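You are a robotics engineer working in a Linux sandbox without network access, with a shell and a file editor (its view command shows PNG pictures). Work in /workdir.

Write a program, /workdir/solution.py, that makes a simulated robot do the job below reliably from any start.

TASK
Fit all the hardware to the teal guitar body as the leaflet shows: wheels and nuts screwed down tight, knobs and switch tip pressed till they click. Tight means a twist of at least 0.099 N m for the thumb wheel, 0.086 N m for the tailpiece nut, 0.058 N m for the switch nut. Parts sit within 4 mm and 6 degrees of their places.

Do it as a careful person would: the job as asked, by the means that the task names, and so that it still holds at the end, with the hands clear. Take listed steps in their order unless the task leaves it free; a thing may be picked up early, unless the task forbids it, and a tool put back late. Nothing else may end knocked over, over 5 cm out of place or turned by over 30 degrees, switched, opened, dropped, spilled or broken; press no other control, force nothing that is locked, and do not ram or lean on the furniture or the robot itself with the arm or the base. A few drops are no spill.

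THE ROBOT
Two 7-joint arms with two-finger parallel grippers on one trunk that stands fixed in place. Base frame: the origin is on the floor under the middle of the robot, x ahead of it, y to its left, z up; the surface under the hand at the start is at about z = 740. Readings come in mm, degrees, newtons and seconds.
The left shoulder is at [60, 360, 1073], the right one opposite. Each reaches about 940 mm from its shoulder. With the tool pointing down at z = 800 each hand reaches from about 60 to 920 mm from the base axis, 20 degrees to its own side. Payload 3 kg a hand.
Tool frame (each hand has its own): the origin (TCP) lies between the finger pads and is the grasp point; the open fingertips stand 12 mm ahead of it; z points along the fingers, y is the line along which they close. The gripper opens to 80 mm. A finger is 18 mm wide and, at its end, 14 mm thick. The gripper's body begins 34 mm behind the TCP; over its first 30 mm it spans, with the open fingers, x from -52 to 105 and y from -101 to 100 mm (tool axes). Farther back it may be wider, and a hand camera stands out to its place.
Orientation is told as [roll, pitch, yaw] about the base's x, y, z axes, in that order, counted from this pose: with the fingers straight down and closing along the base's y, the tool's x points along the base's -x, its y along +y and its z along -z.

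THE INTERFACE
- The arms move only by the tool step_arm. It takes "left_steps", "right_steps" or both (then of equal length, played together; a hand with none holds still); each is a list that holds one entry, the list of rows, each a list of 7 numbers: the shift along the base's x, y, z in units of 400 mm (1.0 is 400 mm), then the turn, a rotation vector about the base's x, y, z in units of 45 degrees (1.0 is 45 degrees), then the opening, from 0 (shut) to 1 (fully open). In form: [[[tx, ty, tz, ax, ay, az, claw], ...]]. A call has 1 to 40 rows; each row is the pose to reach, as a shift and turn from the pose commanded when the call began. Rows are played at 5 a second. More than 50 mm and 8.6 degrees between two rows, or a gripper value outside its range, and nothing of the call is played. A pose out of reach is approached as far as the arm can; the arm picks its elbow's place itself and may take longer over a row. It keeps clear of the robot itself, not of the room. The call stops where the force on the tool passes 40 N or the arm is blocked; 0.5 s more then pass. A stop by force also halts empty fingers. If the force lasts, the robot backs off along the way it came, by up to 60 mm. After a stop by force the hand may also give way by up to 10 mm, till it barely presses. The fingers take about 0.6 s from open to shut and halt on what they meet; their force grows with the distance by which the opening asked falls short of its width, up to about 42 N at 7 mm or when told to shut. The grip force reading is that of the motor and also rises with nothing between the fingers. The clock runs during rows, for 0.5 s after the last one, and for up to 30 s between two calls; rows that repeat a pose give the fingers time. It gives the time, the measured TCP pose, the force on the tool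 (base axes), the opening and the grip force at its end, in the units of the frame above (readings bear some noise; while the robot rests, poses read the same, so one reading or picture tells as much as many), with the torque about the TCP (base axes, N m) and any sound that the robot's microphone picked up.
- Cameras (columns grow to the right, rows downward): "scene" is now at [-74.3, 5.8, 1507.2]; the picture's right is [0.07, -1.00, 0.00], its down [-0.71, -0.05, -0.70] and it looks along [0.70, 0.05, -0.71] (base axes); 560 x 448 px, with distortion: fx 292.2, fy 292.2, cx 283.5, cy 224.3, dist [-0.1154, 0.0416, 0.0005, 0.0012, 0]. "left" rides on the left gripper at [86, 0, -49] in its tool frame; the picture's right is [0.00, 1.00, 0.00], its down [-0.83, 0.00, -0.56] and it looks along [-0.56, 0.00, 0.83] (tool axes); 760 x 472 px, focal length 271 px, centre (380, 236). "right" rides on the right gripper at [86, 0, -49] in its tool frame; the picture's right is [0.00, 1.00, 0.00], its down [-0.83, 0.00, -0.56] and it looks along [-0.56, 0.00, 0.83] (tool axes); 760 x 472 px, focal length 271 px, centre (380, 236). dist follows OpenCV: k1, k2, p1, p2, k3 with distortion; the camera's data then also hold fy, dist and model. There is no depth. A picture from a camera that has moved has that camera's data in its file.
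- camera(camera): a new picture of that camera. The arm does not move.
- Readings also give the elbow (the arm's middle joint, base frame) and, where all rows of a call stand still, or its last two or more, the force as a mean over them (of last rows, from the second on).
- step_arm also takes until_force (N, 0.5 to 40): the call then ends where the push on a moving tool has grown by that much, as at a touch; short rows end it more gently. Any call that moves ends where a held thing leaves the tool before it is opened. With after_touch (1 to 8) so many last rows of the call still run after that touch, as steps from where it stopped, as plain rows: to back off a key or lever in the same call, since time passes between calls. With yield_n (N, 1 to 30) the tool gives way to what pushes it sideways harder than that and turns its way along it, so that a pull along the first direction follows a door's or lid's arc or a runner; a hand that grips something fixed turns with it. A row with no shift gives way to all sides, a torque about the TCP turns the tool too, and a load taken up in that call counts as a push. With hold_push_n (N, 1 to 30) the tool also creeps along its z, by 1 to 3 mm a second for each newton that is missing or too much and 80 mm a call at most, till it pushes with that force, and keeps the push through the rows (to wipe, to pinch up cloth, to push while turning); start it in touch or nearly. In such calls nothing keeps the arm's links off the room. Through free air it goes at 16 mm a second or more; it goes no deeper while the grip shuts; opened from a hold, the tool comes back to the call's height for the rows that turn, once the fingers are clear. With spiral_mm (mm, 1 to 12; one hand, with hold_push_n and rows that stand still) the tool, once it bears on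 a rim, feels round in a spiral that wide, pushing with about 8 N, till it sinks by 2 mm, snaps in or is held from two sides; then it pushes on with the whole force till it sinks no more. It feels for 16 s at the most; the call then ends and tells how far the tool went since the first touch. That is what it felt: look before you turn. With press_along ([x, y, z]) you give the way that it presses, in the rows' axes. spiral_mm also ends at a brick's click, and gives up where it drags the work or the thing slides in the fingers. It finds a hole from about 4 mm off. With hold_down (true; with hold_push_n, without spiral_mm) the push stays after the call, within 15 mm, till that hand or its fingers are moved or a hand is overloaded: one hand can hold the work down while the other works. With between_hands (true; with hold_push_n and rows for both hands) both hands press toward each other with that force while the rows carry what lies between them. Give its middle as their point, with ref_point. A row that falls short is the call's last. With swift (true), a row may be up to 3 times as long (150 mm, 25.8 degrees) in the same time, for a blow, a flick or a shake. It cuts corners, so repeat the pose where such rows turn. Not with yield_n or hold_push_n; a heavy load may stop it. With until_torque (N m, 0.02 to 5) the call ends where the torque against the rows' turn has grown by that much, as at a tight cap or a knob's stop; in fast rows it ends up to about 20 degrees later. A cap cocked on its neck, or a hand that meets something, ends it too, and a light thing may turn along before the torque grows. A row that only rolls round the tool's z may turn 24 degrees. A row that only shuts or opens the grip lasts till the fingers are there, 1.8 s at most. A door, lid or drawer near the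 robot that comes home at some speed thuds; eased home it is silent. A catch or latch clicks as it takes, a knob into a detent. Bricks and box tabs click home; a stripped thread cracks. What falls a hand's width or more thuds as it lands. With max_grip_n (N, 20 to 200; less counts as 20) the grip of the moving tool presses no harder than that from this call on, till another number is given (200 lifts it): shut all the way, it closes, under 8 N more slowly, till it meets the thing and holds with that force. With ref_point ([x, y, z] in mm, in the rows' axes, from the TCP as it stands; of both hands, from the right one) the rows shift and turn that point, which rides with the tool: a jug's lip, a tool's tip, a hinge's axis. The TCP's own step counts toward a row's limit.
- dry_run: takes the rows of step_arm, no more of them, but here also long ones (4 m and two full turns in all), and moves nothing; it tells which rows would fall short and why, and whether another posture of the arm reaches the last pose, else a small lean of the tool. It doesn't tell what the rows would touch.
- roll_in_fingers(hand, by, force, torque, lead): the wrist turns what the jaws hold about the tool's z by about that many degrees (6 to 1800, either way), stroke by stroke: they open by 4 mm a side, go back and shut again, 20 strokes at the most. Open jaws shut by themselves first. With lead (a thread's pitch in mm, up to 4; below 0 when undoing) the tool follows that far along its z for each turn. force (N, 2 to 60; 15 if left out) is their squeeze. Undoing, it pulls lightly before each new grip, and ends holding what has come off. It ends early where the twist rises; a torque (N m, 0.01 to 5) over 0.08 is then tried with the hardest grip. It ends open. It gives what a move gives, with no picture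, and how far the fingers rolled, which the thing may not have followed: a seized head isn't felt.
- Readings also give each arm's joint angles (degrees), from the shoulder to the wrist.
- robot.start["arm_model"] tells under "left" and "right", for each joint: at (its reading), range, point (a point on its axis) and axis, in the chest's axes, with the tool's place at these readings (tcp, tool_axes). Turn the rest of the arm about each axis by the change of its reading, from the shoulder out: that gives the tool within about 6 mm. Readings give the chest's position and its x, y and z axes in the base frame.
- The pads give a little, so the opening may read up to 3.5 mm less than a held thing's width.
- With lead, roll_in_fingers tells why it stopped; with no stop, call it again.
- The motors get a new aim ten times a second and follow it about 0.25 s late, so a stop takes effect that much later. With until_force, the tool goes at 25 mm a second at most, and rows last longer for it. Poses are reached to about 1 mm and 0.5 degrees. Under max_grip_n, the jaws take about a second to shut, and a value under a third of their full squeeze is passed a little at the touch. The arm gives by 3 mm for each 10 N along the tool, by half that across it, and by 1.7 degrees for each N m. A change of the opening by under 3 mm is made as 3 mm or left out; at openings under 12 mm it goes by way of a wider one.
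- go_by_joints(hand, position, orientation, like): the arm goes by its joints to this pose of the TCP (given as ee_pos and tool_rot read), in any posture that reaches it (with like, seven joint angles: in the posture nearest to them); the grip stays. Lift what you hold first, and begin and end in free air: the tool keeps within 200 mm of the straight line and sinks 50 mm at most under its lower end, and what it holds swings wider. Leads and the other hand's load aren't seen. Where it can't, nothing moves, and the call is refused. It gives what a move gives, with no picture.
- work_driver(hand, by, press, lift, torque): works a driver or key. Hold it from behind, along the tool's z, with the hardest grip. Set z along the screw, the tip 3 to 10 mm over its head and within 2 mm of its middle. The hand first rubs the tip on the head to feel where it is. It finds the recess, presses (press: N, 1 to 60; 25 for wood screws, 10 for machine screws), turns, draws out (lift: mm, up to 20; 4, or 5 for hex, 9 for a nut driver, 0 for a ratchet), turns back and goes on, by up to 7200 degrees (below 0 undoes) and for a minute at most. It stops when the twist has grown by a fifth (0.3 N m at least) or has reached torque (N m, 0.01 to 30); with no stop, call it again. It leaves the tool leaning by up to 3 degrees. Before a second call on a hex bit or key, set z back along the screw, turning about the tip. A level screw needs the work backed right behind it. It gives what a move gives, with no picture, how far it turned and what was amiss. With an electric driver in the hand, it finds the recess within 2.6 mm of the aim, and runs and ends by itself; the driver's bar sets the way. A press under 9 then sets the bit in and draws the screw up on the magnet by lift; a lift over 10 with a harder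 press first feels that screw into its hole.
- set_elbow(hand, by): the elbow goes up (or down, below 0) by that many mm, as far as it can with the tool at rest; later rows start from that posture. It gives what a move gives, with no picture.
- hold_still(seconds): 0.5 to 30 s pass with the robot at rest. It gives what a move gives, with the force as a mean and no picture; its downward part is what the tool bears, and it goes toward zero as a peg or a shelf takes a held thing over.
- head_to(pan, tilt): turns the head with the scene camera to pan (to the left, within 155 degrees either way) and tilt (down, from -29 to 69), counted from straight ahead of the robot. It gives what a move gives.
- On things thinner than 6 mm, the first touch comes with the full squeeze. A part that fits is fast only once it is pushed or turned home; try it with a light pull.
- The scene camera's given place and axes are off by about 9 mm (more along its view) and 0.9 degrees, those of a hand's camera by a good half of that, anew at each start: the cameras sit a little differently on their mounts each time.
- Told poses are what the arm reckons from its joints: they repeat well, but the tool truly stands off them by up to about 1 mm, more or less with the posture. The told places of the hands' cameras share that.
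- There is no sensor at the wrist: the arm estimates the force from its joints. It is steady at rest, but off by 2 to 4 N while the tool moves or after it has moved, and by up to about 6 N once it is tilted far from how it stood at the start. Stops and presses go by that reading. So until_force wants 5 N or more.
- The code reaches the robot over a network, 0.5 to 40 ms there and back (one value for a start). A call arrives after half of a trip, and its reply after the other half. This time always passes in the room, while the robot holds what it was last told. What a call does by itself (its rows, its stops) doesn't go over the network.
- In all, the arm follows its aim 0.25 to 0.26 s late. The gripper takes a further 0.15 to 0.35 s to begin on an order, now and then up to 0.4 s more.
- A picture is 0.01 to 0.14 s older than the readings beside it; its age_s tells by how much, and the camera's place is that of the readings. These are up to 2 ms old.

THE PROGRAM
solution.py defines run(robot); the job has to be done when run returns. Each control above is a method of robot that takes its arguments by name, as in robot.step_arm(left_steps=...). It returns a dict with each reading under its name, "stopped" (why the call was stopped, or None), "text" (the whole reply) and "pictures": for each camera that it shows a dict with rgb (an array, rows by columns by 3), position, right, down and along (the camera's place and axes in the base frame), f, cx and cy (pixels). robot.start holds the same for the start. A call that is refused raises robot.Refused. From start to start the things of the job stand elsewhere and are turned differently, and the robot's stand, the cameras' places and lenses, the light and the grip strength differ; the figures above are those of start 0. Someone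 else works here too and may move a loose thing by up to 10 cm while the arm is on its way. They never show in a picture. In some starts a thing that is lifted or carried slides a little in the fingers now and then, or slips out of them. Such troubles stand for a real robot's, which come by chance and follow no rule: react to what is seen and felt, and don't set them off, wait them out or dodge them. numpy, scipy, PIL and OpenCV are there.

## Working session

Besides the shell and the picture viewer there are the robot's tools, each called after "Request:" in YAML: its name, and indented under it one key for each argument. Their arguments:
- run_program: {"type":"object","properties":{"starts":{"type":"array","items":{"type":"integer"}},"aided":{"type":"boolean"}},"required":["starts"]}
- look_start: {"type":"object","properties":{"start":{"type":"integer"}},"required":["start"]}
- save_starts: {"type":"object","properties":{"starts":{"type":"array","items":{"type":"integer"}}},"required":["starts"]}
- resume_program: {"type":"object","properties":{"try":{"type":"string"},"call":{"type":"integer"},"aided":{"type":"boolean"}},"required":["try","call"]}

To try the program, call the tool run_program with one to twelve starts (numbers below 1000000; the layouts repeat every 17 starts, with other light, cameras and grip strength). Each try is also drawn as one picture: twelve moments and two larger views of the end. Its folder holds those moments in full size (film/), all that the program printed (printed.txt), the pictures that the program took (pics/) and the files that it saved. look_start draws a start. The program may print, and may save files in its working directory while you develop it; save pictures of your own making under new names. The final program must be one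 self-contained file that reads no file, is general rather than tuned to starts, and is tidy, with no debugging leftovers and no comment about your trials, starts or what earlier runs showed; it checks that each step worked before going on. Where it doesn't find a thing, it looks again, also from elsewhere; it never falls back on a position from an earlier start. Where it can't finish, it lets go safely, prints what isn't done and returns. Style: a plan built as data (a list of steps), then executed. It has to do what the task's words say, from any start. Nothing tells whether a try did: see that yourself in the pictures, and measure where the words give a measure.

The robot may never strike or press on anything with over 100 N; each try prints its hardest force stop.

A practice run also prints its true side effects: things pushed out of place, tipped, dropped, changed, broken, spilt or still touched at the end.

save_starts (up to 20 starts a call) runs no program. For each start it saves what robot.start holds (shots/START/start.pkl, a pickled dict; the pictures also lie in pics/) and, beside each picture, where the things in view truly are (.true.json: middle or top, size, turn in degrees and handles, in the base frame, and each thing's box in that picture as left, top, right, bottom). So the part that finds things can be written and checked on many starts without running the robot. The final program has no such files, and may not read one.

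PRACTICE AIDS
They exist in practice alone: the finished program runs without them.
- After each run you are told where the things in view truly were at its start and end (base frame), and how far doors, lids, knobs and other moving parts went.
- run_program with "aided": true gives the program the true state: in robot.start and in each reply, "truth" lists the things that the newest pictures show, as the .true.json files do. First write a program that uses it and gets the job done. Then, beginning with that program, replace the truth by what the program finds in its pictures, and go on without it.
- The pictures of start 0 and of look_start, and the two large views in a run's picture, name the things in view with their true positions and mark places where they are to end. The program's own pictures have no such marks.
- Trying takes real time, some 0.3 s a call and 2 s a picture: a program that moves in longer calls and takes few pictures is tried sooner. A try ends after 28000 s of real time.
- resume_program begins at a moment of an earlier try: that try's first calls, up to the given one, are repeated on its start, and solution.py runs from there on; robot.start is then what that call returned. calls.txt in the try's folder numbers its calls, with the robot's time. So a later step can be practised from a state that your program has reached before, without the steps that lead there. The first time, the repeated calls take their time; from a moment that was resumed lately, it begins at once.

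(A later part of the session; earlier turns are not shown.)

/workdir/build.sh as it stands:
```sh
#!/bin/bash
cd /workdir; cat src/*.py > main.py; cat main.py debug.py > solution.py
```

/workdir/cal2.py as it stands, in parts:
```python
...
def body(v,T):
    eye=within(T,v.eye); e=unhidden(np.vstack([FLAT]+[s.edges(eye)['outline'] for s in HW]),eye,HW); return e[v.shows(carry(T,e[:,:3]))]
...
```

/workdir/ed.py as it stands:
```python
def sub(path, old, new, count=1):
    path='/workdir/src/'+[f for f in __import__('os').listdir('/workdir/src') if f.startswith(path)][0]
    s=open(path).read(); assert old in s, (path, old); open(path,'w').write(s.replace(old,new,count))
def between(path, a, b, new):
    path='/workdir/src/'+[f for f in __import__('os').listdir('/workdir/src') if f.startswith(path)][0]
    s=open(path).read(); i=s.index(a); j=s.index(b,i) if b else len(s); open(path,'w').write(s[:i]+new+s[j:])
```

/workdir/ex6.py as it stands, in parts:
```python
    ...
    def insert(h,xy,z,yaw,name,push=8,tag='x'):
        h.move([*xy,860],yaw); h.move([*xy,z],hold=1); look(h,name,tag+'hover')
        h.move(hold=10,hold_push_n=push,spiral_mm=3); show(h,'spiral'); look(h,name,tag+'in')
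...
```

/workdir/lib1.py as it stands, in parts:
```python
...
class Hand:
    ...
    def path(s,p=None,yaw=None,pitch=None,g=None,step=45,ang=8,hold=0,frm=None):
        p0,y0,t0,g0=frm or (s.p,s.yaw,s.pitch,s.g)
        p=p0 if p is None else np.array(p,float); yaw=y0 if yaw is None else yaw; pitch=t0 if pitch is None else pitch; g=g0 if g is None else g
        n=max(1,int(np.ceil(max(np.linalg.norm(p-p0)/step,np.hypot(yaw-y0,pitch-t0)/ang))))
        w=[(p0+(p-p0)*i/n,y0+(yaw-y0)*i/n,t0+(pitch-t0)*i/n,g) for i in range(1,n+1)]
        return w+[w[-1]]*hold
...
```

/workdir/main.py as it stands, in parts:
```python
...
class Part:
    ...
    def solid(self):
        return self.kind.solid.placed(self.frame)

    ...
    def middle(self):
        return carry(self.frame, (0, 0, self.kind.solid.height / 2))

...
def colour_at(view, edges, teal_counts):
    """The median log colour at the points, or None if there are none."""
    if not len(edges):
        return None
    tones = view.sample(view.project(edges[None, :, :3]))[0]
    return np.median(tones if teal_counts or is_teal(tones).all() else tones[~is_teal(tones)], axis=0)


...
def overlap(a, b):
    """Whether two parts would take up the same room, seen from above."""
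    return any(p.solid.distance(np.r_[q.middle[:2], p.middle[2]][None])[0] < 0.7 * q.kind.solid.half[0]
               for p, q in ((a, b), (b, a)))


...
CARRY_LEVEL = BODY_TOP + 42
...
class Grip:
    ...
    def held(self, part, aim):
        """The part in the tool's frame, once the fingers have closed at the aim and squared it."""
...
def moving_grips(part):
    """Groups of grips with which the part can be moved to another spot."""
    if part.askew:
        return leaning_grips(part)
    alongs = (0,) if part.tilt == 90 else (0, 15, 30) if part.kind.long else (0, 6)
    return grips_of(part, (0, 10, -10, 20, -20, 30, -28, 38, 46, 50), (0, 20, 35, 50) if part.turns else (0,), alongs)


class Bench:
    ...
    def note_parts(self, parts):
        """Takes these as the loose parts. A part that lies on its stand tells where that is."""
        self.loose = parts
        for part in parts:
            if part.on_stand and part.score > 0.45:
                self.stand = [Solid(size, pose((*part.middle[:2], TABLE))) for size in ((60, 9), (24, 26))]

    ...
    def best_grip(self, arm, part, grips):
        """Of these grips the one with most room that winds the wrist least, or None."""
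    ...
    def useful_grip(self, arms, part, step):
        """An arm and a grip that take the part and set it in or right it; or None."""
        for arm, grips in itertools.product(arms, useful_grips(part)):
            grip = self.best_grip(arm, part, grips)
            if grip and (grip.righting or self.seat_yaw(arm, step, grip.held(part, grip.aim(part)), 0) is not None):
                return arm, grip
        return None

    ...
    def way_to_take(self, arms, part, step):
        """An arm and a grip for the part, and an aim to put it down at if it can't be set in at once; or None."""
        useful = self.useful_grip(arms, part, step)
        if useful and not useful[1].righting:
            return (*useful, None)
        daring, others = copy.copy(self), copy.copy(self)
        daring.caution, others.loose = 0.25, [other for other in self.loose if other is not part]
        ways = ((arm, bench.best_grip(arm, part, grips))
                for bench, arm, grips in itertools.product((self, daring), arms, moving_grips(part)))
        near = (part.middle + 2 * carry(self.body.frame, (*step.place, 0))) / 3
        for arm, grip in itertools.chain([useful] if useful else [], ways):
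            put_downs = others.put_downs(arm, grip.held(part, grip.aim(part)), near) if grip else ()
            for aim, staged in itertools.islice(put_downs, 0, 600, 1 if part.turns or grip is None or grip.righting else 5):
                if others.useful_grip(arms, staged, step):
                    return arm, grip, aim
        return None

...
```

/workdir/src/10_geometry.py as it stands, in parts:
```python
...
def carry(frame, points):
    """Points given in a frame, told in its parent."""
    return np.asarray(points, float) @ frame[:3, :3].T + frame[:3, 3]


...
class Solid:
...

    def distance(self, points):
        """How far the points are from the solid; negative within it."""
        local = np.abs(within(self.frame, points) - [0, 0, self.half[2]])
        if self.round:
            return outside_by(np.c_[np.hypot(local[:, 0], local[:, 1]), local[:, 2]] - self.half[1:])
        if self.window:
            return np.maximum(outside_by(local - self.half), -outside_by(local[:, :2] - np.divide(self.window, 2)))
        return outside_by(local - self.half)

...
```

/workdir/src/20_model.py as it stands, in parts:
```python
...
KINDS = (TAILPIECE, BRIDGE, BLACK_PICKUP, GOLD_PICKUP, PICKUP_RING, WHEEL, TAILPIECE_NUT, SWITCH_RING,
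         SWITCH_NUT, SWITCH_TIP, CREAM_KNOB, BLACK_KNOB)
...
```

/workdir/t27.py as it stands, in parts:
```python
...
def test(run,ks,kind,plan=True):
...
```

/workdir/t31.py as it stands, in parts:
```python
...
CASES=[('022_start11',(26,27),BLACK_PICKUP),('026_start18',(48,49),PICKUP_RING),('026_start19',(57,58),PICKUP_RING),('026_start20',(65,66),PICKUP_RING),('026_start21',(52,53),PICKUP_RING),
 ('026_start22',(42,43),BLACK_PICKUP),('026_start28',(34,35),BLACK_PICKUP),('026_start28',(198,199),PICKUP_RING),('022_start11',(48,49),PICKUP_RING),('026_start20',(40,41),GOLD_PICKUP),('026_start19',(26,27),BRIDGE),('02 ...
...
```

```bash
cd /workdir; sed -n 291,560p src/70_job.py; cat debug.py
```

```text
                if put_down is None:
                    bench.level = CARRY_LEVEL
                    return arm
                self.put_down(arm, put_down)
        raise Trouble(f'the {step.kind.name} could not be picked up')

    def draw_to_middle(self, part, pocket):
        """Presses on a part that lies at a pocket's wall, and draws it to where the fingers can get round it."""
        offset, leeway = within(pocket.frame, part.middle)[:2], pocket.half[:2] - (15.5, 10.5)
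        start = np.clip(offset, -leeway, leeway)
        start, end = (carry(pocket.frame, (*at, 0))[:2] for at in (start, np.clip(start - offset, -leeway, leeway)))
        ways = [(arm, arm.wind(np.r_[start, part.top + FINGERTIP + 4, heading(pocket.frame) + turn, 0]))
                for arm in self.arms_near(part.middle) for turn in (90, -90)]
        arm, aim = max(ways, key=lambda way: min(self.bench.approach_room(*way, 0), 0.5) - abs(way[0].winding(way[1])) / 500)
        note('drag', offset, arm.side, aim)
        self.travel(arm, self.bench.above(aim), 0)
        if arm.feel_to(aim) and not arm.feel_to(lifted(aim, -9), stride=2):
            arm.go(np.r_[end, arm.aim[2:]], stride=2, hold_push_n=10)
        arm.go(lifted(arm.aim, 15))

    def take(self, arm, part, grip):
        """Lowers the open hand round the part, shuts it and lifts."""
        aim = arm.wind(grip.aim(part))
        if not arm.feel_to(backed(aim, aim[2] + 35), aim) and arm.aim[2] > aim[2] + 1.5:
            raise Trouble(f'the fingers met something beside the {part.kind.name}')
        if not part.askew and part.top < aim[2] - fingers_below(aim[4]) + 2:
            arm.go(lifted(aim, -1.3))
        held = grip.held(part, arm.aim)
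        arm.close()
        note('took', part.kind.name, arm.aim - aim, arm.gap)
        self.bench.exchange(part)
        if not (arm.gap > 0.6 * grip.width(part) if grip.skew or part.askew else arm.spans(grip.width(part))):
            self.bench.misses.append(part)
            arm.open(grip.opening(part))
            raise Trouble(f'the fingers did not get hold of the {part.kind.name}')
        arm.held = held
        arm.move(lifted(aim, 12), self.bench.above(lifted(aim, 12), held), stride=15)

    def put_down(self, arm, aim):
        """Puts the held part down at the aim, and notes where it lies."""
        held = arm.held
        self.travel(arm, self.bench.above(lifted(aim, 12), held))
        arm.feel_to(lifted(aim, 12), aim)
        if arm.aim[2] > aim[2] + 12:
            self.bench.lumps.append(Solid((30, 20), pose((*aim[:2], TABLE))))
            raise Trouble('something lies where a part was to be put down')
        at, yaw = carry(arm.tool, held.middle), heading(arm.tool @ held.ground)
        arm.open(arm.gap + 14)
        self.withdraw(arm)
        self.bench.loose.append(held.kind.lying(held.tilt, (*at[:2], TABLE), yaw))
        self.look_round(at)

    def check_hold(self, arm, view):
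        """Corrects how the part sits in the fingers, where the view shows that clearly."""
        fit = refine(Part(arm.held.kind, view.tool @ arm.held.frame), [view], (), (8, 6, 4, 3, 2, 1.5),
                     (1.5, 1.5, 1.0, 0.01, 2, 0.5))
        match, _ = shape_match(fit, view)
        seen = Part(fit.kind, np.linalg.inv(view.tool) @ fit.frame)
        note('hold', round(match, 2), seen.middle - arm.held.middle,
             Rotation.from_matrix(seen.frame[:3, :3] @ arm.held.frame[:3, :3].T).as_rotvec(degrees=True), arm.gap)
        if match > 0.4:
            arm.held = replace(arm.held, frame=pose((seen.middle - arm.held.middle) * (1, 0, 1)) @ arm.held.frame)
        view.blinds += [fit.solid]

    def set_in(self, arm, step):
        """Sets the held part in at its place and lets go of it."""
        bench = self.bench
        yaw = bench.seat_yaw(arm, step, arm.held, -2)
        if yaw is None:
            raise Trouble(f'there is no room to set the {step.kind.name} in')

        def aim(height):
            return bench.seat_aim(arm, step, arm.held, yaw, height)

        def depth():
            return within(bench.body.frame, carry(arm.tool, arm.held.frame[:3, 3]))[2]
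        for _ in range(3):
            over = aim(CARRY_LEVEL - BODY_TOP)
            self.travel(arm, np.r_[over[:4], max(over[4], 0)])
            view = arm.look()
            self.check_hold(arm, view)
            self.track_body(view)
            over = aim(CARRY_LEVEL - BODY_TOP)
            arm.move(over)
            sank = arm.feel_to(aim(step.entry + 3)) and arm.feel_to(aim(step.start), stride=2)
            note('lowered', sank, depth(), arm.aim - aim(step.start), arm.push)
            if depth() > step.entry - 2:
                arm.stay(10, hold_push_n=8, spiral_mm=3, press_along=[0, 0, -1])
                note('spiral', depth(), arm.aim - aim(step.start), arm.push)
            if arm.aim[2] - aim(step.start)[2] < max(2.5, 0.4 * (step.entry - step.start)):
                arm.open(arm.gap + 6)
                arm.go(lifted(arm.aim, 12), bench.above(lifted(arm.aim, 12)), stride=15)
                return
            arm.go(over, stride=15)
        raise Trouble(f'the {step.kind.name} does not go in')

    def hand_over_place(self, step, height, opening):
        """Brings an upright hand over the step's place. Gives the arm and the aims that it has room for."""
        choices = [(arm, self.bench.upright_aims(arm, step, height, opening)) for arm in self.arms]
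        arm, aims = max(choices, key=lambda choice: min(len(choice[1]), 15) + 0.5 * (choice[0] is self.arm))
        if not aims:
            raise Trouble(f'no hand has room over the {step.kind.name}')
        centre = self.bench.body.frame[:3, 3]
        facing = min(aims, key=lambda aim: apart(carry(pose(aim[:3], aim[3]), (60, 0, 0)), centre)
                     + (0.3 * abs(aim[3] - arm.aim[3]) if arm is self.arm else 0))
        self.travel(arm, self.bench.above(facing), opening)
        return arm, aims

    def screw(self, step):
        """Runs the part down with a light grip, then tightens it till the twist is well over what is asked."""
        kind = step.kind
        width, lowest = kind.solid.size[0], step.seat + 0.3 * kind.solid.height + FINGERTIP
        arm, aims = self.hand_over_place(step, lowest, width + 8)
        height = self.height_in_place(arm, step, (step.start, step.seat))
        if height is None:
            raise Trouble(f'the {kind.name} is not on its thread')
        first = np.r_[carry(self.bench.body.frame, (*step.place, lowest + step.lead)), aims[-1][3:]]
        sweep = first[3] - aims[0][3]
        arm.move(lifted(first, arm.aim[2] - first[2]))
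        if not arm.feel_to(first):
            raise Trouble(f'the fingers met something beside the {kind.name}')

        def grasp(force):
            arm.close(force)
            if not arm.spans(width):
                raise Trouble(f'the fingers did not get hold of the {kind.name}')

        def stroke(force, by, swing):
            """Turns the part, and tells the twist that falls away as the fingers open."""
            if arm.aim[3] - by < first[3] - sweep - 2:
                arm.roll(first[3] - arm.aim[3], arm.aim[2] - first[2])
                arm.move(first)
            grasp(force)
            arm.roll(-by, step.lead * by / 360, swing)
            twist = arm.twist
            arm.open(width + 8)
            note('stroke', force, by, round(twist - arm.twist, 3), arm.aim[:3] - first[:3])
            return twist - arm.twist

        def pull():
            """Tries the part with a light pull. One that lies upside down sinks past the thread, and comes off."""
            grasp(FIRM_GRIP)
            gripped = arm.aim
            if arm.feel_to(lifted(gripped, 8), stride=1) and arm.spans(width):
                loose = kind.lying(180 * sunk, carry(self.bench.body.frame, (*step.place, height)))
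                arm.held = Grip(0).held(loose, gripped)
                raise Trouble(f'the {kind.name} does not take its thread')
            arm.open(width + 8)
            arm.move(gripped)
        turns, sunk = (step.start - step.seat) / step.lead + 0.3, height < (step.start + step.seat) / 2
        if sunk:
            pull()
        for force, share in ((FIRM_GRIP, 1), (FULL_GRIP, 0.3), (FULL_GRIP, 0.7)):
            for _ in range(int(np.ceil(360 * share * turns / sweep))):
                stroke(LIGHT_GRIP, sweep, 23)
            tight = (count for count in range(6) if stroke(force, 12, 2.5) > step.tight + 0.04)
            if len(list(itertools.islice(tight, 2))) == 2:
                self.withdraw(arm)
                return
            pull()
        raise Trouble(f'the {kind.name} does not come tight')

    def press(self, step):
        """Presses on the part with the shut fingers, harder and harder, till it clicks."""
        top = step.start + step.kind.solid.height + FINGERTIP
        arm, _ = self.hand_over_place(step, top, 50)
        height = self.height_in_place(arm, step, (step.start, step.start + 4))
        if height is None:
            raise Trouble(f'the {step.kind.name} is not on its shaft')
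        at = carry(self.bench.body.frame, (*step.place, top))
        arm.move(np.r_[at[:2], max(arm.aim[2], at[2] + 14), arm.aim[3:]])
        arm.close(LIGHT_GRIP)
        arm.feel_to(np.r_[at[:2], at[2] - 6, arm.aim[3:]], stride=2)
        for _ in range(25):
            note('press', arm.aim[2] - at[2], arm.push, arm.clicked)
            if arm.clicked or arm.push > 37 or not arm.go(lifted(arm.aim, -1.5)):
                break
        arm.go(np.r_[at[:2], at[2] + 20, arm.aim[3:]], stride=15)
        if not arm.clicked:
            raise Trouble(f'the {step.kind.name} did not click')

    def is_in(self, step, heights):
        """Looks whether the step's part is at its place, at about one of these heights."""
        arm, aims = self.hand_over_place(step, self.bench.level - BODY_TOP + FINGERTIP, 80)
        for aim in (None, aims[len(aims) // 4], aims[3 * len(aims) // 4]):
            if aim is not None:
                self.travel(arm, self.bench.above(aim))
            height = self.height_in_place(arm, step, heights)
            if height is not None and min(heights) - 2.5 < height < max(heights) + 2.5:
                return True
        return False

    def recover(self, step, mishap):
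        """Frees the hand and sees how things stand after a trouble. Tells whether the part is at its place."""
        self.upset.add(step.kind)
        self.bench.level = CARRY_LEVEL + (0 if step.kind.solid.round else 32)
        self.let_go()
        self.look_over_body()
        if self.is_in(step, (step.start, step.seat)):
            place = carry(self.bench.body.frame, (*step.place, 0))
            self.bench.note_parts([part for part in self.bench.loose if apart(part.middle, place) > 8])
            return True
        self.look_round(mishap)
        return False

    def carry_out(self, step):
        """Does one step of the plan, and tries again after a trouble."""
        mishap = None
        for _ in range(TRIES):
            try:
                if mishap is None or not self.recover(step, mishap):
                    for arm in self.arms:
                        arm.clicked = False
                    self.set_in(self.pick_up(step), step)
                if step.finish != 'rest':
                    getattr(self, step.finish)(step)
                if not self.is_in(step, (step.seat,)):
                    raise Trouble(f'the {step.kind.name} is not seated')
                self.bench.body.parts[step] = step.kind.solid.placed(step.frame(step.seat))
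                self.bench.level = CARRY_LEVEL
                self.to_do.remove(step)
                return
            except Trouble as trouble:
                print(f'{step.kind.name}: {trouble}; looking again')
                mishap = self.arm.aim[:3]
        raise Trouble(f'the {step.kind.name} could not be fitted')

    def let_go(self):
        """Frees the working hand: a held part goes on the table, anything else stays where it is."""
        arm = self.arm
        if arm.held is None and arm.opening == 0 and arm.gap > 3:
            arm.open(arm.gap + 8)
        self.withdraw(arm)
        for _ in range(3):
            if arm.held:
                with contextlib.suppress(Trouble, StopIteration):
                    self.put_down(arm, next(self.bench.put_downs(arm, arm.held, arm.aim))[0])


def run(robot):
    job = Job(robot)
    try:
        job.survey()
        for step in PLAN:
            job.carry_out(step)
            note('DONE', step.kind.name)
    except Trouble as trouble:
        print(f'Stopping: {trouble}.')
    with contextlib.suppress(Trouble):
        job.let_go()
    for arm in job.arms:
        with contextlib.suppress(Trouble):
            job.park(arm)
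    print('Not done: ' + ', '.join(step.kind.name for step in job.to_do) if job.to_do else 'All the hardware is fitted.')


# ---- development only ----
import json as _json, time as _time
np.set_printoptions(precision=1, suppress=True, linewidth=250)
SUBSETS = {}
_PLAN = list(PLAN)
_S = {'t0': _time.time(), 't': 0.0, 'n': 0, 'log': None}
def note(*a):
    if _S['log'] is None: _S['log'] = open('log.txt', 'w')
    _S['log'].write(f"[{_S['t']:.0f} #{_S['n']} r{_time.time() - _S['t0']:.0f}] " + ' '.join(f'{x:.2f}' if isinstance(x, float) else str(x) for x in a) + '\n'); _S['log'].flush()
class _Robot:
    def __init__(s, r): s.r = r; s.start = r.start; s.Refused = r.Refused
    def __getattr__(s, name):
        def call(**kw):
            out = getattr(s.r, name)(**kw); _S['n'] += 1; _S['t'] = out.get('t', _S['t'])
            extra = [l for l in out['text'].split('\n') if l.startswith(('heard', 'stopped')) or ('short' in l and name != 'dry_run') or 'first touch' in l]
            if extra: note('   >', name, ' / '.join(extra)[:170])
            for side in ('left', 'right'): _S[side] = out.get(side + '_joint angles', _S.get(side, 0))
            if out.get('truth'): _S['truth'] = out['truth']
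            return out
        return call
_look = Arm.look
def _look2(self):
    import pickle
    v = _look(self); k = _S['k'] = _S.get('k', 0) + 1; job = _S['job']; b = job.bench.body
    cv2.imwrite(f'v{k:03d}.png', np.asarray(v.picture['rgb'])[..., ::-1])
    pickle.dump(dict(pic={a: x for a, x in v.picture.items() if a != 'rgb'}, aim=self.aim, gap=self.gap, mount=self.mount, side=self.side, truth=_S.get('truth'),
                     held=self.held and (self.held.kind.name, self.held.frame), body=b and b.frame, done=[_PLAN.index(st) for st in _PLAN if st not in job.to_do]), open(f'v{k:03d}.pkl', 'wb'))
    note('look', k, self.side, self.aim, np.round(_S.get(self.side, 0)).astype(int))
    return v
Arm.look = _look2
_init = Job.__init__
def _init2(self, robot): _init(self, robot); _S['job'] = self; self.to_do = list(_PLAN)
Job.__init__ = _init2
_print = print
def print(*a): _print(f"[{_S['t']:.0f}]", *a); note('PRINT', *a)
_run = run
def run(robot):
    import os, re
    global TRIES
    t0 = _time.time(); note('cwd', os.getcwd())
    m = re.search(r'start(\d+)', os.getcwd())
    if m and int(m[1]) in SUBSETS: PLAN[:] = [PLAN[i] for i in SUBSETS[int(m[1])]]; TRIES = 2
    try: _run(_Robot(robot))
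    except Exception:
        import traceback; print(traceback.format_exc()[-900:])
    note('real', _time.time() - t0)
RESUME = None
def _table(job): return [*KINDS, *_PLAN, job.robot, *job.arms]
def _save(job):
    import pickle
    class P(pickle.Pickler):
        def persistent_id(s, o): return next((i for i, t in enumerate(_table(job)) if t is o), None)
    b = job.bench
    def flat(parts): return [(p.kind, p.frame, p.tilt, p.score) for p in parts]
    def solids(S): return [(s.size, s.frame) for s in S]
    with open(f"state{_S['n']:04d}.pkl", 'wb') as f:
        P(f).dump(dict(frame=b.body.frame, front=b.front, sides=b.sides, upset=job.upset, fixtures=solids(b.fixtures), leaflet=solids([b.leaflet]), stands=solids(b.stand), loose=flat(b.loose),
                       mounts=[a.mount for a in job.arms], to_do=job.to_do, arm=job.arm, done=list(b.body.parts)))
def _load(job):
    import pickle
    class U(pickle.Unpickler):
        def persistent_load(s, i): return _table(job)[i]
    d = U(open(RESUME, 'rb')).load(); b = job.bench
    b.body = Body(d['frame']); b.front = d["front"]; b.sides = d["sides"]; job.upset = d["upset"]; b.fixtures = [Solid(*s) for s in d['fixtures']]; b.leaflet = Solid(*d['leaflet'][0]); b.stand = [Solid(*s) for s in d['stands']]
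    b.loose = [Part(*p) for p in d['loose']]; job.to_do = d['to_do']; job.arm = d['arm']; PLAN[:] = d['to_do']
    for a, m in zip(job.arms, d['mounts']): a.mount = m
    for st in d['done']: b.body.parts[st] = st.kind.solid.placed(st.frame(st.seat))
_survey, _carry = Job.survey, Job.carry_out
Job.survey = lambda self: _load(self) if RESUME else _survey(self)
def _carry2(self, step): _save(self); _carry(self, step)
Job.carry_out = _carry2
FLIPS = {}
class _Flipped(Exception): pass
def _flip(job, step, tilt):
    """Test harness: lays a part on its side / upside down by regrasps, then forgets that."""
    b = job.bench; part = job.find(step.kind, iter(())); job.upset.add(step.kind); b.exchange(part, part.reversed); at = [part.middle]
    def find(kind, searches=None):
        part = min((p for p in b.loose if p.kind is kind), key=lambda p: apart(p.middle, at[0]))
        if part.tilt == 180 - tilt: raise _Flipped
        return part
    def put_down(arm, aim): at[0] = aim[:3]; Job.put_down(job, arm, aim)
    def as_known(part):
        return part.reversed if any(k.kind is part.kind and apart(k.middle, part.middle) < 22 and k.frame[:3, 2] @ part.frame[:3, 2] < -0.5 for k in b.loose) else part
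    job.find, job.put_down, job.which_way_up, b.as_known = find, put_down, lambda p: p, as_known
    try: job.pick_up(step)
    except _Flipped: pass
    del job.find, job.put_down, job.which_way_up, b.as_known
    b.loose = [p for p in b.loose if apart(p.middle, at[0]) > 30]; note('FLIPPED', step.kind.name, tilt); job.look_round(at[0])
def _carry3(self, step):
    import os, re
    global TRIES
    tilt = FLIPS.get((int(re.search(r'start(\d+)', os.getcwd())[1]), _PLAN.index(step))) if FLIPS else None
    if tilt: TRIES = 4; _flip(self, step, tilt)
    _carry2(self, step)
Job.carry_out = _carry3

DROPS = {}
_play = Arm.play
def _play2(self, rows, **o):
    """Test harness: lets go of the part in mid-carry, as a slip would."""
    if self.held and _S.get('drop') and _S.get('carrying') and len(rows) > 3:
        n = max(1, int(_S.pop('drop') * (len(rows) - 1)))
        st = [[*map(float, r), 0.0] for r in rows[:n]] + [[*map(float, r), min(1, (self.gap + 10) / 80)] for r in (list(rows) + [rows[-1]] * 4)[n:n + 4]]
        self.read(self.robot.step_arm(**{f'{self.side}_steps': [st]})); note('DROPPED', self.held.kind.name, self.aim); rows = np.zeros((4, 6))
    return _play(self, rows, **o)
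Arm.play = _play2
_set_in = Job.set_in
def _set_in2(self, arm, step):
    _S['carrying'] = True
    try: _set_in(self, arm, step)
    finally: _S['carrying'] = False
Job.set_in = _set_in2
def _carry4(self, step):
    import os, re
    global TRIES
    k, i = int(re.search(r'start(\d+)', os.getcwd())[1]), _PLAN.index(step)
    if i not in DROPS.get(k, ()): return _carry3(self, step)
    _S['drop'] = np.random.default_rng(100 * k + i).uniform(0.3, 1); TRIES = 4
    try: _carry3(self, step)
    except Trouble as e: print('FAILED', e); self.let_go()
    TRIES = 6
Job.carry_out = _carry4
```

```bash
cd /workdir; kill -- -$(cat /tmp/bash_jobs.1000/92d7f4704b9f/pid); sleep 1; sed -n 1,12p t31.py | cut -c1-900; cat t10.py | head -60; cat ed.py
```

```text
from t27 import *
CASES=[('022_start11',(26,27),BLACK_PICKUP),('026_start18',(48,49),PICKUP_RING),('026_start19',(57,58),PICKUP_RING),('026_start20',(65,66),PICKUP_RING),('026_start21',(52,53),PICKUP_RING),
 ('026_start22',(42,43),BLACK_PICKUP),('026_start28',(34,35),BLACK_PICKUP),('026_start28',(198,199),PICKUP_RING),('022_start11',(48,49),PICKUP_RING),('026_start20',(40,41),GOLD_PICKUP),('026_start19',(26,27),BRIDGE),('026_start22',(12,13),TAILPIECE)]
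def load(run,ks,kind):
    i=int(run.split('start')[1])%17; Vs=[W(run,k) for k in ks]; J=job(Vs[-1],i); b=J.bench.body
    T=[t for v in Vs for t in v.truth if t['name'].endswith(kind.name) and t['centre'][2]>765 and not any(st.kind is kind and apart(within(b.frame,t['centre']),st.place)<3 for st in b.parts)][0]
    return J,Vs,T
def relief(body):
    grid = level_grid((0, 0), 300, 2, 0)
    points = grid.reshape(-1, 3)
    heights = np.where(body.off_outline(carry(body.frame, points)) < 0, 0, TABLE - BODY_TOP)
    for pocket in POCKETS:
# offline planning test on the 16 layouts
from off import *
import main,sys
main.note=lambda *a:None
class Fake:
    Refused=ValueError
    def __init__(s,i): s.start=vlib.start(i)
    def dry_run(s,**k): return {'text':''}
ROOM=pickle.load(open('room.pkl','rb')) if os.path.exists('room.pkl') else {}
def bench_of(i):
    B=Bench(); B.body=Body(M[i,'R'][1]); Vs=survey(i)
    f=f'v/room{i}.pkl'
    if not os.path.exists(f):
        fr=find_table_front(Vs[:2],B.body); L,sh=find_leaflet(Vs[:2]+survey(i,('C0R','C0L')),fr+600,B.body); print('leaf',sh)
        B.furnish(fr,L,420)
        P=likeliest(list(find_parts(survey(i,('AR','BR')),[SWITCH_NUT,SWITCH_TIP],(fr+295,B.body.frame[1,3]-290),(295,290),TABLE,B.may_lie,B.body.bulk)))
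        pickle.dump((fr,L,[(p.kind.name,p.frame,p.score) for p in P]),open(f,'wb'))
    fr,L,P=pickle.load(open(f,'rb')); y=B.body.frame[1,3]; B.furnish(fr,[find_table_side(survey(i,n),fr,y,s) for s,n in ((-1,('AR','BR')),(1,('AL','BL')))],L,420)
    T=[p for p in true_parts(i) if p.kind not in (SWITCH_NUT,SWITCH_TIP)]
    for p in T:
        if p.kind is SWITCH_RING: p.frame[2,3]+=18
    for k in (SWITCH_NUT,SWITCH_TIP):
        c=[Part(k,f,k.tilt) for n,f,s in P if n==k.name and not any(overlap(Part(k,f,k.tilt),t) for t in T)]
        T+=c[:1]
    B.note_parts(T); return B
if __name__=='__main__':
  for i in map(int,sys.argv[1:]):
    t0=time.time(); B=bench_of(i); R=Fake(i); arms=[Arm(R,'left'),Arm(R,'right')]; out=[]
    for st in PLAN:
        c=[p for p in B.loose if p.kind is st.kind]
        if not c: out.append('none:'+st.kind.name); continue
        p=c[0]; A=sorted(arms,key=lambda a:apart(a.shoulder,p.middle)); t1=time.time()
        w=B.way_to_take(A,p,st)
        if w is None: out.append(f'FAIL {st.kind.name} {p.middle[:2]}')
        else:
            a,g,pd=w
            if pd is not None or (g.pitch and not st.kind.tilt) or a is not A[0] or g.room<7: out.append(f'{st.kind.name}{p.middle[:2].round()} {a.side[0]} t{g.turn} p{g.pitch} s{g.skew} a{g.along} r{g.room} {None if pd is None else pd.round()} {time.time()-t1:.0f}s')
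            a.aim=a.rest.copy(); a.held=None
            try:
                top=B.above(a.wind(g.aim(p))); B.route(a,top,g.opening(p)); a.held=g.held(p,g.aim(p)); a.aim=B.above(lifted(a.wind(g.aim(p)),12),a.held)
                if pd is None: y=B.seat_yaw(a,st,a.held,0); B.route(a,B.seat_aim(a,st,a.held,y,42),20)
                else: B.route(a,B.above(lifted(pd,12),a.held),20)
            except Trouble as e: out.append(f'ROUTE {st.kind.name}')
        if st.finish=='screw':
            n=[len(B.upright_aims(a,st,st.seat+14.6,st.kind.solid.size[0]+8)) for a in arms]
            if max(n)<25: out.append(f'turn {st.kind.name} {n}')
        B.loose.remove(p); B.body.parts[st]=st.kind.solid.placed(st.frame(st.seat))
    print(i,round(time.time()-t0),' | '.join(out),flush=True)
def sub(path, old, new, count=1):
    path='/workdir/src/'+[f for f in __import__('os').listdir('/workdir/src') if f.startswith(path)][0]
    s=open(path).read(); assert old in s, (path, old); open(path,'w').write(s.replace(old,new,count))
def between(path, a, b, new):
    path='/workdir/src/'+[f for f in __import__('os').listdir('/workdir/src') if f.startswith(path)][0]
    s=open(path).read(); i=s.index(a); j=s.index(b,i) if b else len(s); open(path,'w').write(s[:i]+new+s[j:])
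```

```bash
cd /workdir; cat > /tmp/e.py <<'E'
import sys; sys.path.insert(0,'/workdir')
from ed import *
sub('10','''    def distance(self, points):
        """How far the points are from the solid; negative within it."""''','''    def distance(self, points, filled=False):
        """How far the points are from the solid, as it is or with its window filled; negative within it."""''')
sub('10',"        if self.window:\n","        if self.window and not filled:\n")
sub('45',"p.middle[2]][None])[0] < 0.7","p.middle[2]][None], filled=True)[0] < 0.7")
E
python3 /tmp/e.py; ./build.sh; cat > t34.py <<'E'
from t31 import *
import faulthandler
for n in map(int,sys.argv[1:]):
    faulthandler.dump_traceback_later(70,exit=True)
    run,ks,kind=CASES[n]; test(run,ks,kind); sys.stdout.flush()
E
export OMP_NUM_THREADS=1 OPENBLAS_NUM_THREADS=1; for n in 0 2 4; do (python t34.py $n > /tmp/a.txt 2>&1 & python t34.py $((n+1)) > /tmp/b.txt 2>&1; wait); cat /tmp/a.txt /tmp/b.txt | cut -c1-220; done
```

```text
022_start11 (26, 27) 11s truth [(array([-109.5,   -3.5,   27.1]), 23, 89.0)]
     black pickup t0 a1 [-109.    -3.6   26.4] lean23 yaw89 0.79
     way ('left', Grip(turn=270, pitch=0, skew=0, along=0, room=7, righting=0, wall=0, rise=6), array([670.69, 357.31, 760.82,  30.  , -22.96])) 0s
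026_start18 (48, 49) 12s truth [(array([-65.4,  19.2,  28.5]), 6, -71.0)]
     pickup ring t0 a1 [-66.   19.2  28.5] lean7 yaw-71 0.76
     way ('left', Grip(turn=90, pitch=0, skew=0, along=0, room=7, righting=0, wall=0, rise=6), array([587.57, 351.44, 753.25,  60.  ,  -1.64])) 0s
026_start19 (57, 58) 12s truth [(array([-127.7,   15.5,   17.9]), 35, -83.0), (array([ 0.3, -0. ,  3.9]), 0, -90.0)]
     pickup ring t0 a1 [-127.8   15.    18.3] lean35 yaw97 0.82
     way ('left', Grip(turn=270, pitch=0, skew=0, along=0, room=7, righting=0, wall=-1, rise=6), array([547.78, 250.11, 753.01,  60.  ,  -0.06])) 1s
026_start20 (65, 66) 11s truth [(array([-93.1,   1.3,  27.9]), 19, -56.0), (array([-1. ,  0.3,  3.9]), 0, -91.0)]
     pickup ring t0 a1 [-92.1   0.8  28.7] lean19 yaw125 0.81
     way ('left', Grip(turn=270, pitch=0, skew=0, along=0, room=7, righting=0, wall=-1, rise=6), array([595.62, 245.05, 753.42,  60.  ,   2.78])) 0s
026_start21 (52, 53) 9s truth [(array([-18.4, -20.4,  13.5]), 22, 106.0), (array([ 0. , -0.4,  3.5]), 0, -84.0)]
     pickup ring t0 a1 [-18.4 -20.3  14.6] lean22 yaw107 0.71
     way ('left', Grip(turn=270, pitch=0, skew=0, along=0, room=7, righting=0, wall=-1, rise=6), array([457.8 , 271.09, 753.3 ,  60.  ,   1.97])) 1s
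026_start22 (42, 43) 11s truth [(array([-77.1,  -0.8,  24. ]), 57, 92.0)]
     black pickup t90 a1 [-77.5  -0.5  23.2] lean57 yaw92 0.70
     way ('left', Grip(turn=180, pitch=0, skew=0, along=0, room=7, righting=0, wall=0, rise=6), array([ 474.72,  215.47,  765.02, -150.  ,  -30.  ])) 0s
```

```bash
cd /workdir; cat > t35.py <<'E'
from t31 import *
import faulthandler
def ov(a, b):
    return any(p.solid.distance(np.r_[q.middle[:2], p.middle[2]][None])[0] < 0.7 * q.kind.solid.half[0] for p, q in ((a, b), (b, a)))
main.overlap=ov
for n in map(int,sys.argv[1:]):
    faulthandler.dump_traceback_later(70,exit=True)
    run,ks,kind=CASES[n]; test(run,ks,kind); sys.stdout.flush()
E
export OMP_NUM_THREADS=1 OPENBLAS_NUM_THREADS=1; for n in 1 3; do (python t35.py $n > /tmp/a.txt 2>&1 & python t35.py $((n+1)) > /tmp/b.txt 2>&1; wait); cat /tmp/a.txt /tmp/b.txt | grep -v 'pickup ring t0' | cut -c1-220; done
```

```text
Timeout (0:01:10)!
Thread 0x00007f15fd331780 (most recent call first):
  File "/workdir/main.py", line 62 in within
  File "/workdir/main.py", line 175 in distance
  File "/workdir/main.py", line 1339 in clearance
  File "/workdir/main.py", line 1356 in approach_room
  File "/workdir/main.py", line 1394 in merit
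  File "/workdir/main.py", line 1398 in seat_yaw
  File "/workdir/main.py", line 1405 in useful_grip
  File "/workdir/main.py", line 1441 in way_to_take
  File "/workdir/t27.py", line 16 in test
  File "/workdir/t35.py", line 8 in <module>
026_start19 (57, 58) 10s truth [(array([-127.7,   15.5,   17.9]), 35, -83.0), (array([ 0.3, -0. ,  3.9]), 0, -90.0)]
     way ('left', Grip(turn=270, pitch=0, skew=0, along=0, room=7, righting=0, wall=-1, rise=6), array([547.78, 250.11, 753.01,  60.  ,  -0.06])) 0s
026_start20 (65, 66) 8s truth [(array([-93.1,   1.3,  27.9]), 19, -56.0), (array([-1. ,  0.3,  3.9]), 0, -91.0)]
     way ('left', Grip(turn=270, pitch=0, skew=0, along=0, room=7, righting=0, wall=-1, rise=6), array([595.62, 245.05, 753.42,  60.  ,   2.78])) 0s
Timeout (0:01:10)!
Thread 0x00007fddc1144780 (most recent call first):
  File "/workdir/main.py", line 198 in outside_by
  File "/workdir/main.py", line 179 in distance
  File "/workdir/main.py", line 1338 in clearance
  File "/workdir/main.py", line 1353 in approach_room
  File "/workdir/main.py", line 1394 in merit
  File "/workdir/main.py", line 1398 in seat_yaw
  File "/workdir/main.py", line 1405 in useful_grip
  File "/workdir/main.py", line 1441 in way_to_take
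  File "/workdir/t27.py", line 16 in test
  File "/workdir/t35.py", line 8 in <module>
```

```bash
cd /workdir; cat > /tmp/e.py <<'E'
import sys; sys.path.insert(0,'/workdir')
from ed import *
between('60',"        daring, others = copy.copy(self)","        return None\n\n    def viewpoint",'''        daring, others = copy.copy(self), copy.copy(self)
        daring.caution, others.loose = 0.25, [other for other in self.loose if other is not part and not other.on_body]
        ways = ((arm, grip) for bench, arm, grips in itertools.product((self, daring), arms, moving_grips(part))
                if (grip := bench.best_grip(arm, part, grips)))
        near = (part.middle + 2 * carry(self.body.frame, (*step.place, 0))) / 3
        for arm, grip in itertools.islice(itertools.chain([useful] if useful else [], ways), 8):
            put_downs = others.put_downs(arm, grip.held(part, grip.aim(part)), near)
            for aim, staged in itertools.islice(put_downs, 0, 600, 1 if part.turns or grip.righting else 5):
                if others.useful_grip(arms, staged, step):
                    return arm, grip, aim
''')
sub('70',"""                self.bench.level = CARRY_LEVEL
                self.to_do.remove(step)
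""","""                self.bench.level = CARRY_LEVEL
                self.bench.note_parts([part for part in self.bench.loose if not part.on_body])
                self.to_do.remove(step)
""")
E
python3 /tmp/e.py; ./build.sh; cat par.sh; cat t22.py | head -30; cat t32.py | head -30; cat t30.py | cut -c1-1500; cat t24.py
```

```text
export OMP_NUM_THREADS=1 OPENBLAS_NUM_THREADS=1; (python $1 0 1 2 3 4 5 6 7 > /tmp/a.txt 2>&1 & python $1 8 9 10 11 12 13 15 16 > /tmp/b.txt 2>&1; wait); cat /tmp/a.txt /tmp/b.txt
from off import *
import sys
# false positives / true scores on surveys
for i in map(int,sys.argv[1:]):
    t0=time.time(); B=Bench(); B.body=Body(M[i,'R'][1]); fr,L,_=pickle.load(open(f'v/room{i}.pkl','rb')); P=true_parts(i); y=B.body.frame[1,3]; B.furnish(fr,[find_table_side(survey(i,n),fr,y,s) for s,n in ((-1,('AR','BR')),(1,('AL','BL')))],L,420)
    models=[k.lying(k.tilt) for k in KINDS]; F=[]
    for s,names in ((1,('AL','BL')),(-1,('AR','BR'))): F+=find_parts(survey(i,names),models,(fr+295,y+s*290),(295,290),TABLE,B.may_lie,B.body.bulk)
    F=likeliest(F,[st.kind for st in PLAN]); msg=[]
    for p in P:
        m=[f for f in F if apart(f.middle,p.middle)<5]
        if not m: msg.append(f'MISS {p.kind.name} {p.middle[:2]}')
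        elif m[0].kind is not p.kind: msg.append(f'WRONG {p.kind.name}->{m[0].kind.name} {m[0].score:.2f}')
        elif m[0].score<0.65: msg.append(f'low {p.kind.name} {m[0].score:.2f}')
        F=[f for f in F if not any(f is a for a in m)]
    print(i,round(time.time()-t0),*msg,'|',*[f'{f.kind.name}{f.middle[:2].round().astype(int)}{f.score:.2f}' for f in F if f.score>0.45 and not (f.kind in (SWITCH_NUT,SWITCH_TIP) and f.score>0.65)],flush=True)
from off import *
import re
st=PLAN[12]
for r in runs('019_*')+runs('02[0-6]_*'):
  if not os.path.exists(f'runs/{r}/log.txt'): continue
  out=[]
  for k,m in looks(r,r'in place switch tip ([-\d.]+) \[ *([-\d.]+) +([-\d.]+) +([-\d.]+)'):
    try: v=W(r,k)
    except Exception: continue
    p=Part(st.kind,v.body.frame@st.frame(float(m[4])))
    out.append(f'{m[1]}/{colour_match(p,v):.1f}')
  if out: print(r,*out)
from off import *
import re
CASES=[]
for r in runs('026_*'):
    L=open(f'runs/{r}/log.txt').read().split('\n')
    for n,l in enumerate(L):
        m=re.search(r'PRINT (.*?): the .* has left the fingers',l)
        if m:
            ks=[int(x[1]) for x in (re.search(r'\] look (\d+)',q) for q in L[n:n+14]) if x][:2]
            if len(ks)==2: CASES.append((r,tuple(ks),m[1],l.split()[0]))
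if __name__=='__main__':
  ims=[]
  for r,ks,name,t in CASES:
    Vs=[W(r,k) for k in ks]; b=Vs[-1].body
    T={tuple(t['centre']):t for v in Vs for t in v.truth or [] if t['name'].endswith(name) and not any(st.kind.name==name and apart(within(b.frame,t['centre']),st.place)<3 for st in b.parts)}
    on=[t for t in T.values() if t['centre'][2]>765]
    print(r,ks,name,t,[(within(b.frame,t['centre']).round(),t.get('tilt'),t['yaw']) for t in T.values()])
    for t in on[:1]:
        ims.append(np.hstack([crop(v,t['centre'],90,2,label=f'{r[9:]} {name}') for v in Vs]))
  while len(ims)%3: ims.append(ims[0]*0)
  cv2.imwrite('v/a.png',np.vstack([np.hstack(ims[i:i+3]) for i in range(0,len(ims),3)])[...,::-1])
# in-place statistics on recorded views: present (as recorded) and absent (next views before set-in)
from off import *
import main,sys,re
LOG=[]
main.note=lambda *a:LOG.append(a)
class A:
    def __init__(s,v): s.v=v
    def look(s): return s.v
def test(v,step,heights):
    J=Job.__new__(Job); J.bench=Bench(); J.bench.body=v.body; LOG.clear()
    try: h=J.height_in_place(A(v),step,heights)
    except Trouble: return ('LOST',LOG[0][3])
    return LOG[1][2],LOG[1][3],LOG[0][3]
for i in sys.argv[1:]:
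  for r in runs(f'019_start{i}'):
    for k,m in looks(r,r'in place ([a-z ]+) ([\d.]+) \[(.*)\]'):
        v=W(r,k); n=len(v.body.parts); step=PLAN[n]
        if step.kind.name!=m[1]: continue
        old=float(m[2]); h=float(m[3].split()[2])
        res=test(v,step,(step.start,step.seat) if abs(h-step.seat)>1 and step.start!=step.seat else (step.seat,))
        print(r,k,n,step.kind.name.replace(' ','_'),old,*(res if res[0]=='LOST' else (res[0],res[1].round(1),round(res[2],2))),flush=True)
```

```bash
cd /workdir; time ./par.sh t10.py | cut -c1-700
```

```text
0 17 black pickup[929. 378.] l t0 p-28 s0 a-6 r7 [777. 272. 771.  -0. -28.] 0s | switch nut[ 934. -290.] r t225 p50 s0 a6 r7 [ 727. -154.  756.  -90.   50.] 4s | switch tip[ 594. -228.] r t0 p0 s0 a0 r7 [ 531. -204.  753.  -30.    0.] 0s
1 16 tailpiece[926. 437.] l t270 p50 s-50 a-30 r7 [784. 297. 756.  90.  50.] 2s | thumb wheel[ 655. -215.] r t135 p10 s0 a0 r7 None 1s | tailpiece nut[ 694. -296.] r t210 p20 s0 a0 r7 None 2s | switch tip[ 641. -169.] r t180 p0 s0 a0 r7 [ 700. -149.  753.  120.    0.] 0s | cream knob[ 901. -244.] r t120 p-28 s0 a0 r7 [ 672. -177.  756.   30.  -28.] 2s
2 19 bridge[739. 208.] l t90 p-20 s-50 a30 r7 [610. 272. 756.  30. -20.] 5s | black pickup[352. 410.] l t270 p10 s0 a0 r7 None 0s | switch tip[ 299. -328.] r t270 p20 s0 a0 r7 [ 500. -247.  756.  180.   20.] 1s
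3 12 thumb wheel[ 352. -336.] r t75 p10 s0 a0 r7 None 0s | bridge[687. 244.] l t90 p10 s20 a0 r7 [604. 255. 755.  60.  10.] 1s | black pickup[343. 373.] l t270 p10 s0 a0 r7 None 0s | switch tip[ 635. -250.] r t90 p0 s0 a0 r7 [ 604. -277.  753.    0.   -0.] 0s | cream knob[ 362. -401.] r t15 p10 s0 a0 r7 None 0s
4 13 tailpiece[782. 163.] l t270 p0 s0 a-15 r7 [627. 270. 753.  60.  -0.] 0s | bridge[773. 388.] l t270 p-28 s0 a0 r7 [634. 283. 756.  30. -28.] 0s
5 12 thumb wheel[ 279. -168.] r t225 p10 s0 a0 r7 None 0s | gold pickup[326. 305.] l t0 p10 s0 a0 r7 None 0s | switch ring[ 359. -366.] r t105 p10 s0 a0 r7 None 0s | switch tip[ 568. -302.] r t90 p0 s0 a0 r7 [ 528. -298.  753.   30.   -0.] 0s | cream knob[ 295. -384.] r t135 p20 s0 a0 r7 None 0s
6 13 tailpiece[753. 271.] l t90 p-20 s0 a0 r7 None 0s | tailpiece nut[ 338. -311.] r t255 p10 s0 a0 r7 None 0s | black pickup[322. 393.] l t90 p10 s0 a0 r7 None 0s | switch tip[ 575. -332.] r t90 p0 s0 a0 r7 [ 528. -299.  753.   30.   -0.] 0s | cream knob[ 286. -203.] r t300 p10 s0 a0 r7 None 0s | black knob[ 345. -368.] r t60 p10 s0 a0 r7 None 0s
7 11 switch tip[ 635. -250.] r t180 p0 s0 a0 r7 [ 628. -249.  753.   90.    0.] 0s
8 13 thumb wheel[ 344. -278.] r t90 p10 s0 a0 r7 None 0s | black pickup[319. 340.] l t180 p20 s0 a0 r7 None 0s | gold pickup[748. 284.] l t270 p-20 s0 a0 r7 None 0s | pickup ring[710. 172.] l t90 p0 s0 a-15 r7 [572. 225. 755.  30.  -0.] 0s
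9 13 
10 18 bridge[799. 171.] l t270 p10 s50 a-30 r7 [472. 397. 755.  60.  10.] 4s | tailpiece nut[ 814. -365.] r t90 p-10 s0 a0 r7 None 1s
11 15 thumb wheel[ 637. -364.] r t315 p10 s0 a0 r7 None 2s | tailpiece nut[ 594. -238.] r t165 p20 s0 a0 r7 None 3s
12 16 tailpiece[841. 322.] l t270 p-10 s0 a0 r7 None 0s | bridge[828. 236.] l t90 p-20 s-20 a0 r7 [683. 256. 756.   0. -20.] 1s | switch tip[ 684. -413.] r t270 p0 s0 a0 r7 [ 627. -248.  753.  150.   -0.] 0s
13 12 tailpiece nut[ 332. -433.] r t90 p10 s0 a0 r7 None 0s | pickup ring[316. 197.] l t90 p10 s0 a0 r7 None 0s | switch ring[ 352. -345.] r t75 p10 s0 a0 r7 None 0s | switch tip[ 399. -436.] r t270 p0 s0 a0 r7 [ 528. -326.  753.  150.   -0.] 1s | cream knob[ 293. -368.] r t255 p20 s0 a0 r7 None 0s
15 13 tailpiece[861. 315.] l t90 p20 s0 a0 r7 None 0s | bridge[821. 108.] l t90 p-10 s20 a0 r7 [595. 290. 755.  30. -10.] 0s | switch tip[ 501. -394.] r t0 p0 s0 a0 r7 [ 651. -354.  753.  -60.   -0.] 1s
16 16 thumb wheel[ 360. -373.] r t255 p10 s0 a0 r7 None 0s | bridge[770. 138.] l t270 p50 s50 a0 r7 [382. 262. 756. -90.  50.] 5s | tailpiece nut[ 308. -297.] r t135 p10 s0 a0 r7 None 0s | cream knob[ 317. -228.] r t225 p10 s0 a0 r7 None 0s | black knob[ 723. -418.] r t345 p10 s0 a0 r7 None 0s
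real	1m57.301s
user	3m26.850s
sys	0m1.383s
```

```bash
cd /workdir; cat > t36.py <<'E'
from t27 import *
import t30
K={k.name:k for k in KINDS}
C=[c for c in t30.CASES]+[('026_start27',(69,70),'cream knob',0),('026_start17',(89,90),'cream knob',0)]
half=int(sys.argv[1])>0
for r,ks,name,t in C[half::2]:
    test(r,ks,K[name],False); sys.stdout.flush()
E
time ./par.sh t36.py | cut -c1-260
```

```text
026_start17 (37, 38) 7s truth [(array([ 171.7, -159.6,  -22.5]), 90, 163.0)]
026_start18 (48, 49) 7s truth [(array([-65.4,  19.2,  28.5]), 6, -71.0)]
     pickup ring t0 a1 [-66.   19.2  28.5] lean7 yaw-71 0.76
026_start19 (26, 27) 2s truth [(array([-137.4,   44.2,    7. ]), 0, -122.0)]
     bridge t0 a0 [-138.    44.2    5.1] lean0 yaw58 0.89
026_start20 (40, 41) 3s truth [(array([87.4, -9.7, 14.8]), 180, 88.0)]
     gold pickup t0 a0 [87.4 -9.4 14.9] lean0 yaw88 0.83
026_start21 (52, 53) 7s truth [(array([-18.4, -20.4,  13.5]), 22, 106.0), (array([ 0. , -0.4,  3.5]), 0, -84.0)]
     pickup ring t0 a1 [-18.4 -20.3  14.6] lean22 yaw107 0.71
026_start22 (42, 43) 8s truth [(array([-77.1,  -0.8,  24. ]), 57, 92.0)]
     black pickup t90 a1 [-77.5  -0.5  23.2] lean57 yaw92 0.70
026_start23 (97, 98) 7s truth []
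026_start24 (66, 67) 6s truth []
026_start25 (45, 46) 4s truth [(array([-136.9,  242.4,  -27.3]), 180, 92.0)]
     gold pickup t0 a1 [176.7 151.3 -13.1] lean42 yaw-58 0.57
026_start27 (257, 258) 8s truth [(array([-33.8, -96.3,  10.1]), 0, -20.0)]
     cream knob t90 a0 [-133.    42.4   12.2] lean90 yaw-70 0.36
026_start28 (198, 199) 7s truth [(array([-129.7,   33.9,   17.9]), 35, 78.0)]
     pickup ring t0 a1 [-130.9   32.4   18.6] lean36 yaw78 0.77
026_start17 (89, 90) 9s truth [(array([-130. ,  -95.9,   13.4]), 90, -151.0)]
     cream knob t90 a0 [-128.9  -95.3   12.3] lean90 yaw119 0.88
     cream knob t0 a0 [-111.4   67.9    8. ] lean0 yaw-0 0.37
026_start17 (89, 90) 9s truth [(array([-130. ,  -95.9,   13.4]), 90, -151.0)]
     cream knob t90 a0 [-128.9  -95.3   12.3] lean90 yaw119 0.88
     cream knob t0 a0 [-111.4   67.9    8. ] lean0 yaw-0 0.37
026_start18 (166, 167) 10s truth []
     switch nut t0 a0 [-55.5  50.2   4. ] lean0 yaw0 0.51
026_start19 (57, 58) 8s truth [(array([-127.7,   15.5,   17.9]), 35, -83.0), (array([ 0.3, -0. ,  3.9]), 0, -90.0)]
     pickup ring t0 a1 [-127.8   15.    18.3] lean35 yaw97 0.82
026_start20 (65, 66) 6s truth [(array([-93.1,   1.3,  27.9]), 19, -56.0), (array([-1. ,  0.3,  3.9]), 0, -91.0)]
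     pickup ring t0 a1 [-92.1   0.8  28.7] lean19 yaw125 0.81
026_start22 (12, 13) 1s truth [(array([-152.4,   38.5,    5.8]), 0, 69.0)]
     tailpiece t0 a0 [-153.    38.2    6.1] lean0 yaw69 0.83
026_start23 (25, 26) 1s truth [(array([-174.2,   18.8,    6.6]), 0, 108.0)]
     bridge t0 a0 [-174.3   18.7    4.5] lean0 yaw108 0.81
026_start24 (43, 44) 5s truth [(array([-0.4, -0.6,  3.7]), 0, 91.0)]
026_start25 (30, 31) 8s truth [(array([-107.4,   40.6,   19.5]), 0, -143.0)]
     tailpiece nut t90 a0 [95.7 -0.4 -5.2] lean90 yaw86 0.55
026_start27 (69, 70) 9s truth [(array([-33.7, -96.4,  10. ]), 0, -20.0)]
026_start28 (34, 35) 8s truth [(array([-79.3,  -3.3,  26.8]), 36, 90.0)]
     black pickup t0 a1 [-79.7  -3.5  26. ] lean35 yaw-85 0.69
026_start27 (69, 70) 8s truth [(array([-33.7, -96.4,  10. ]), 0, -20.0)]
real	1m14.601s
user	2m26.205s
sys	0m0.864s
```

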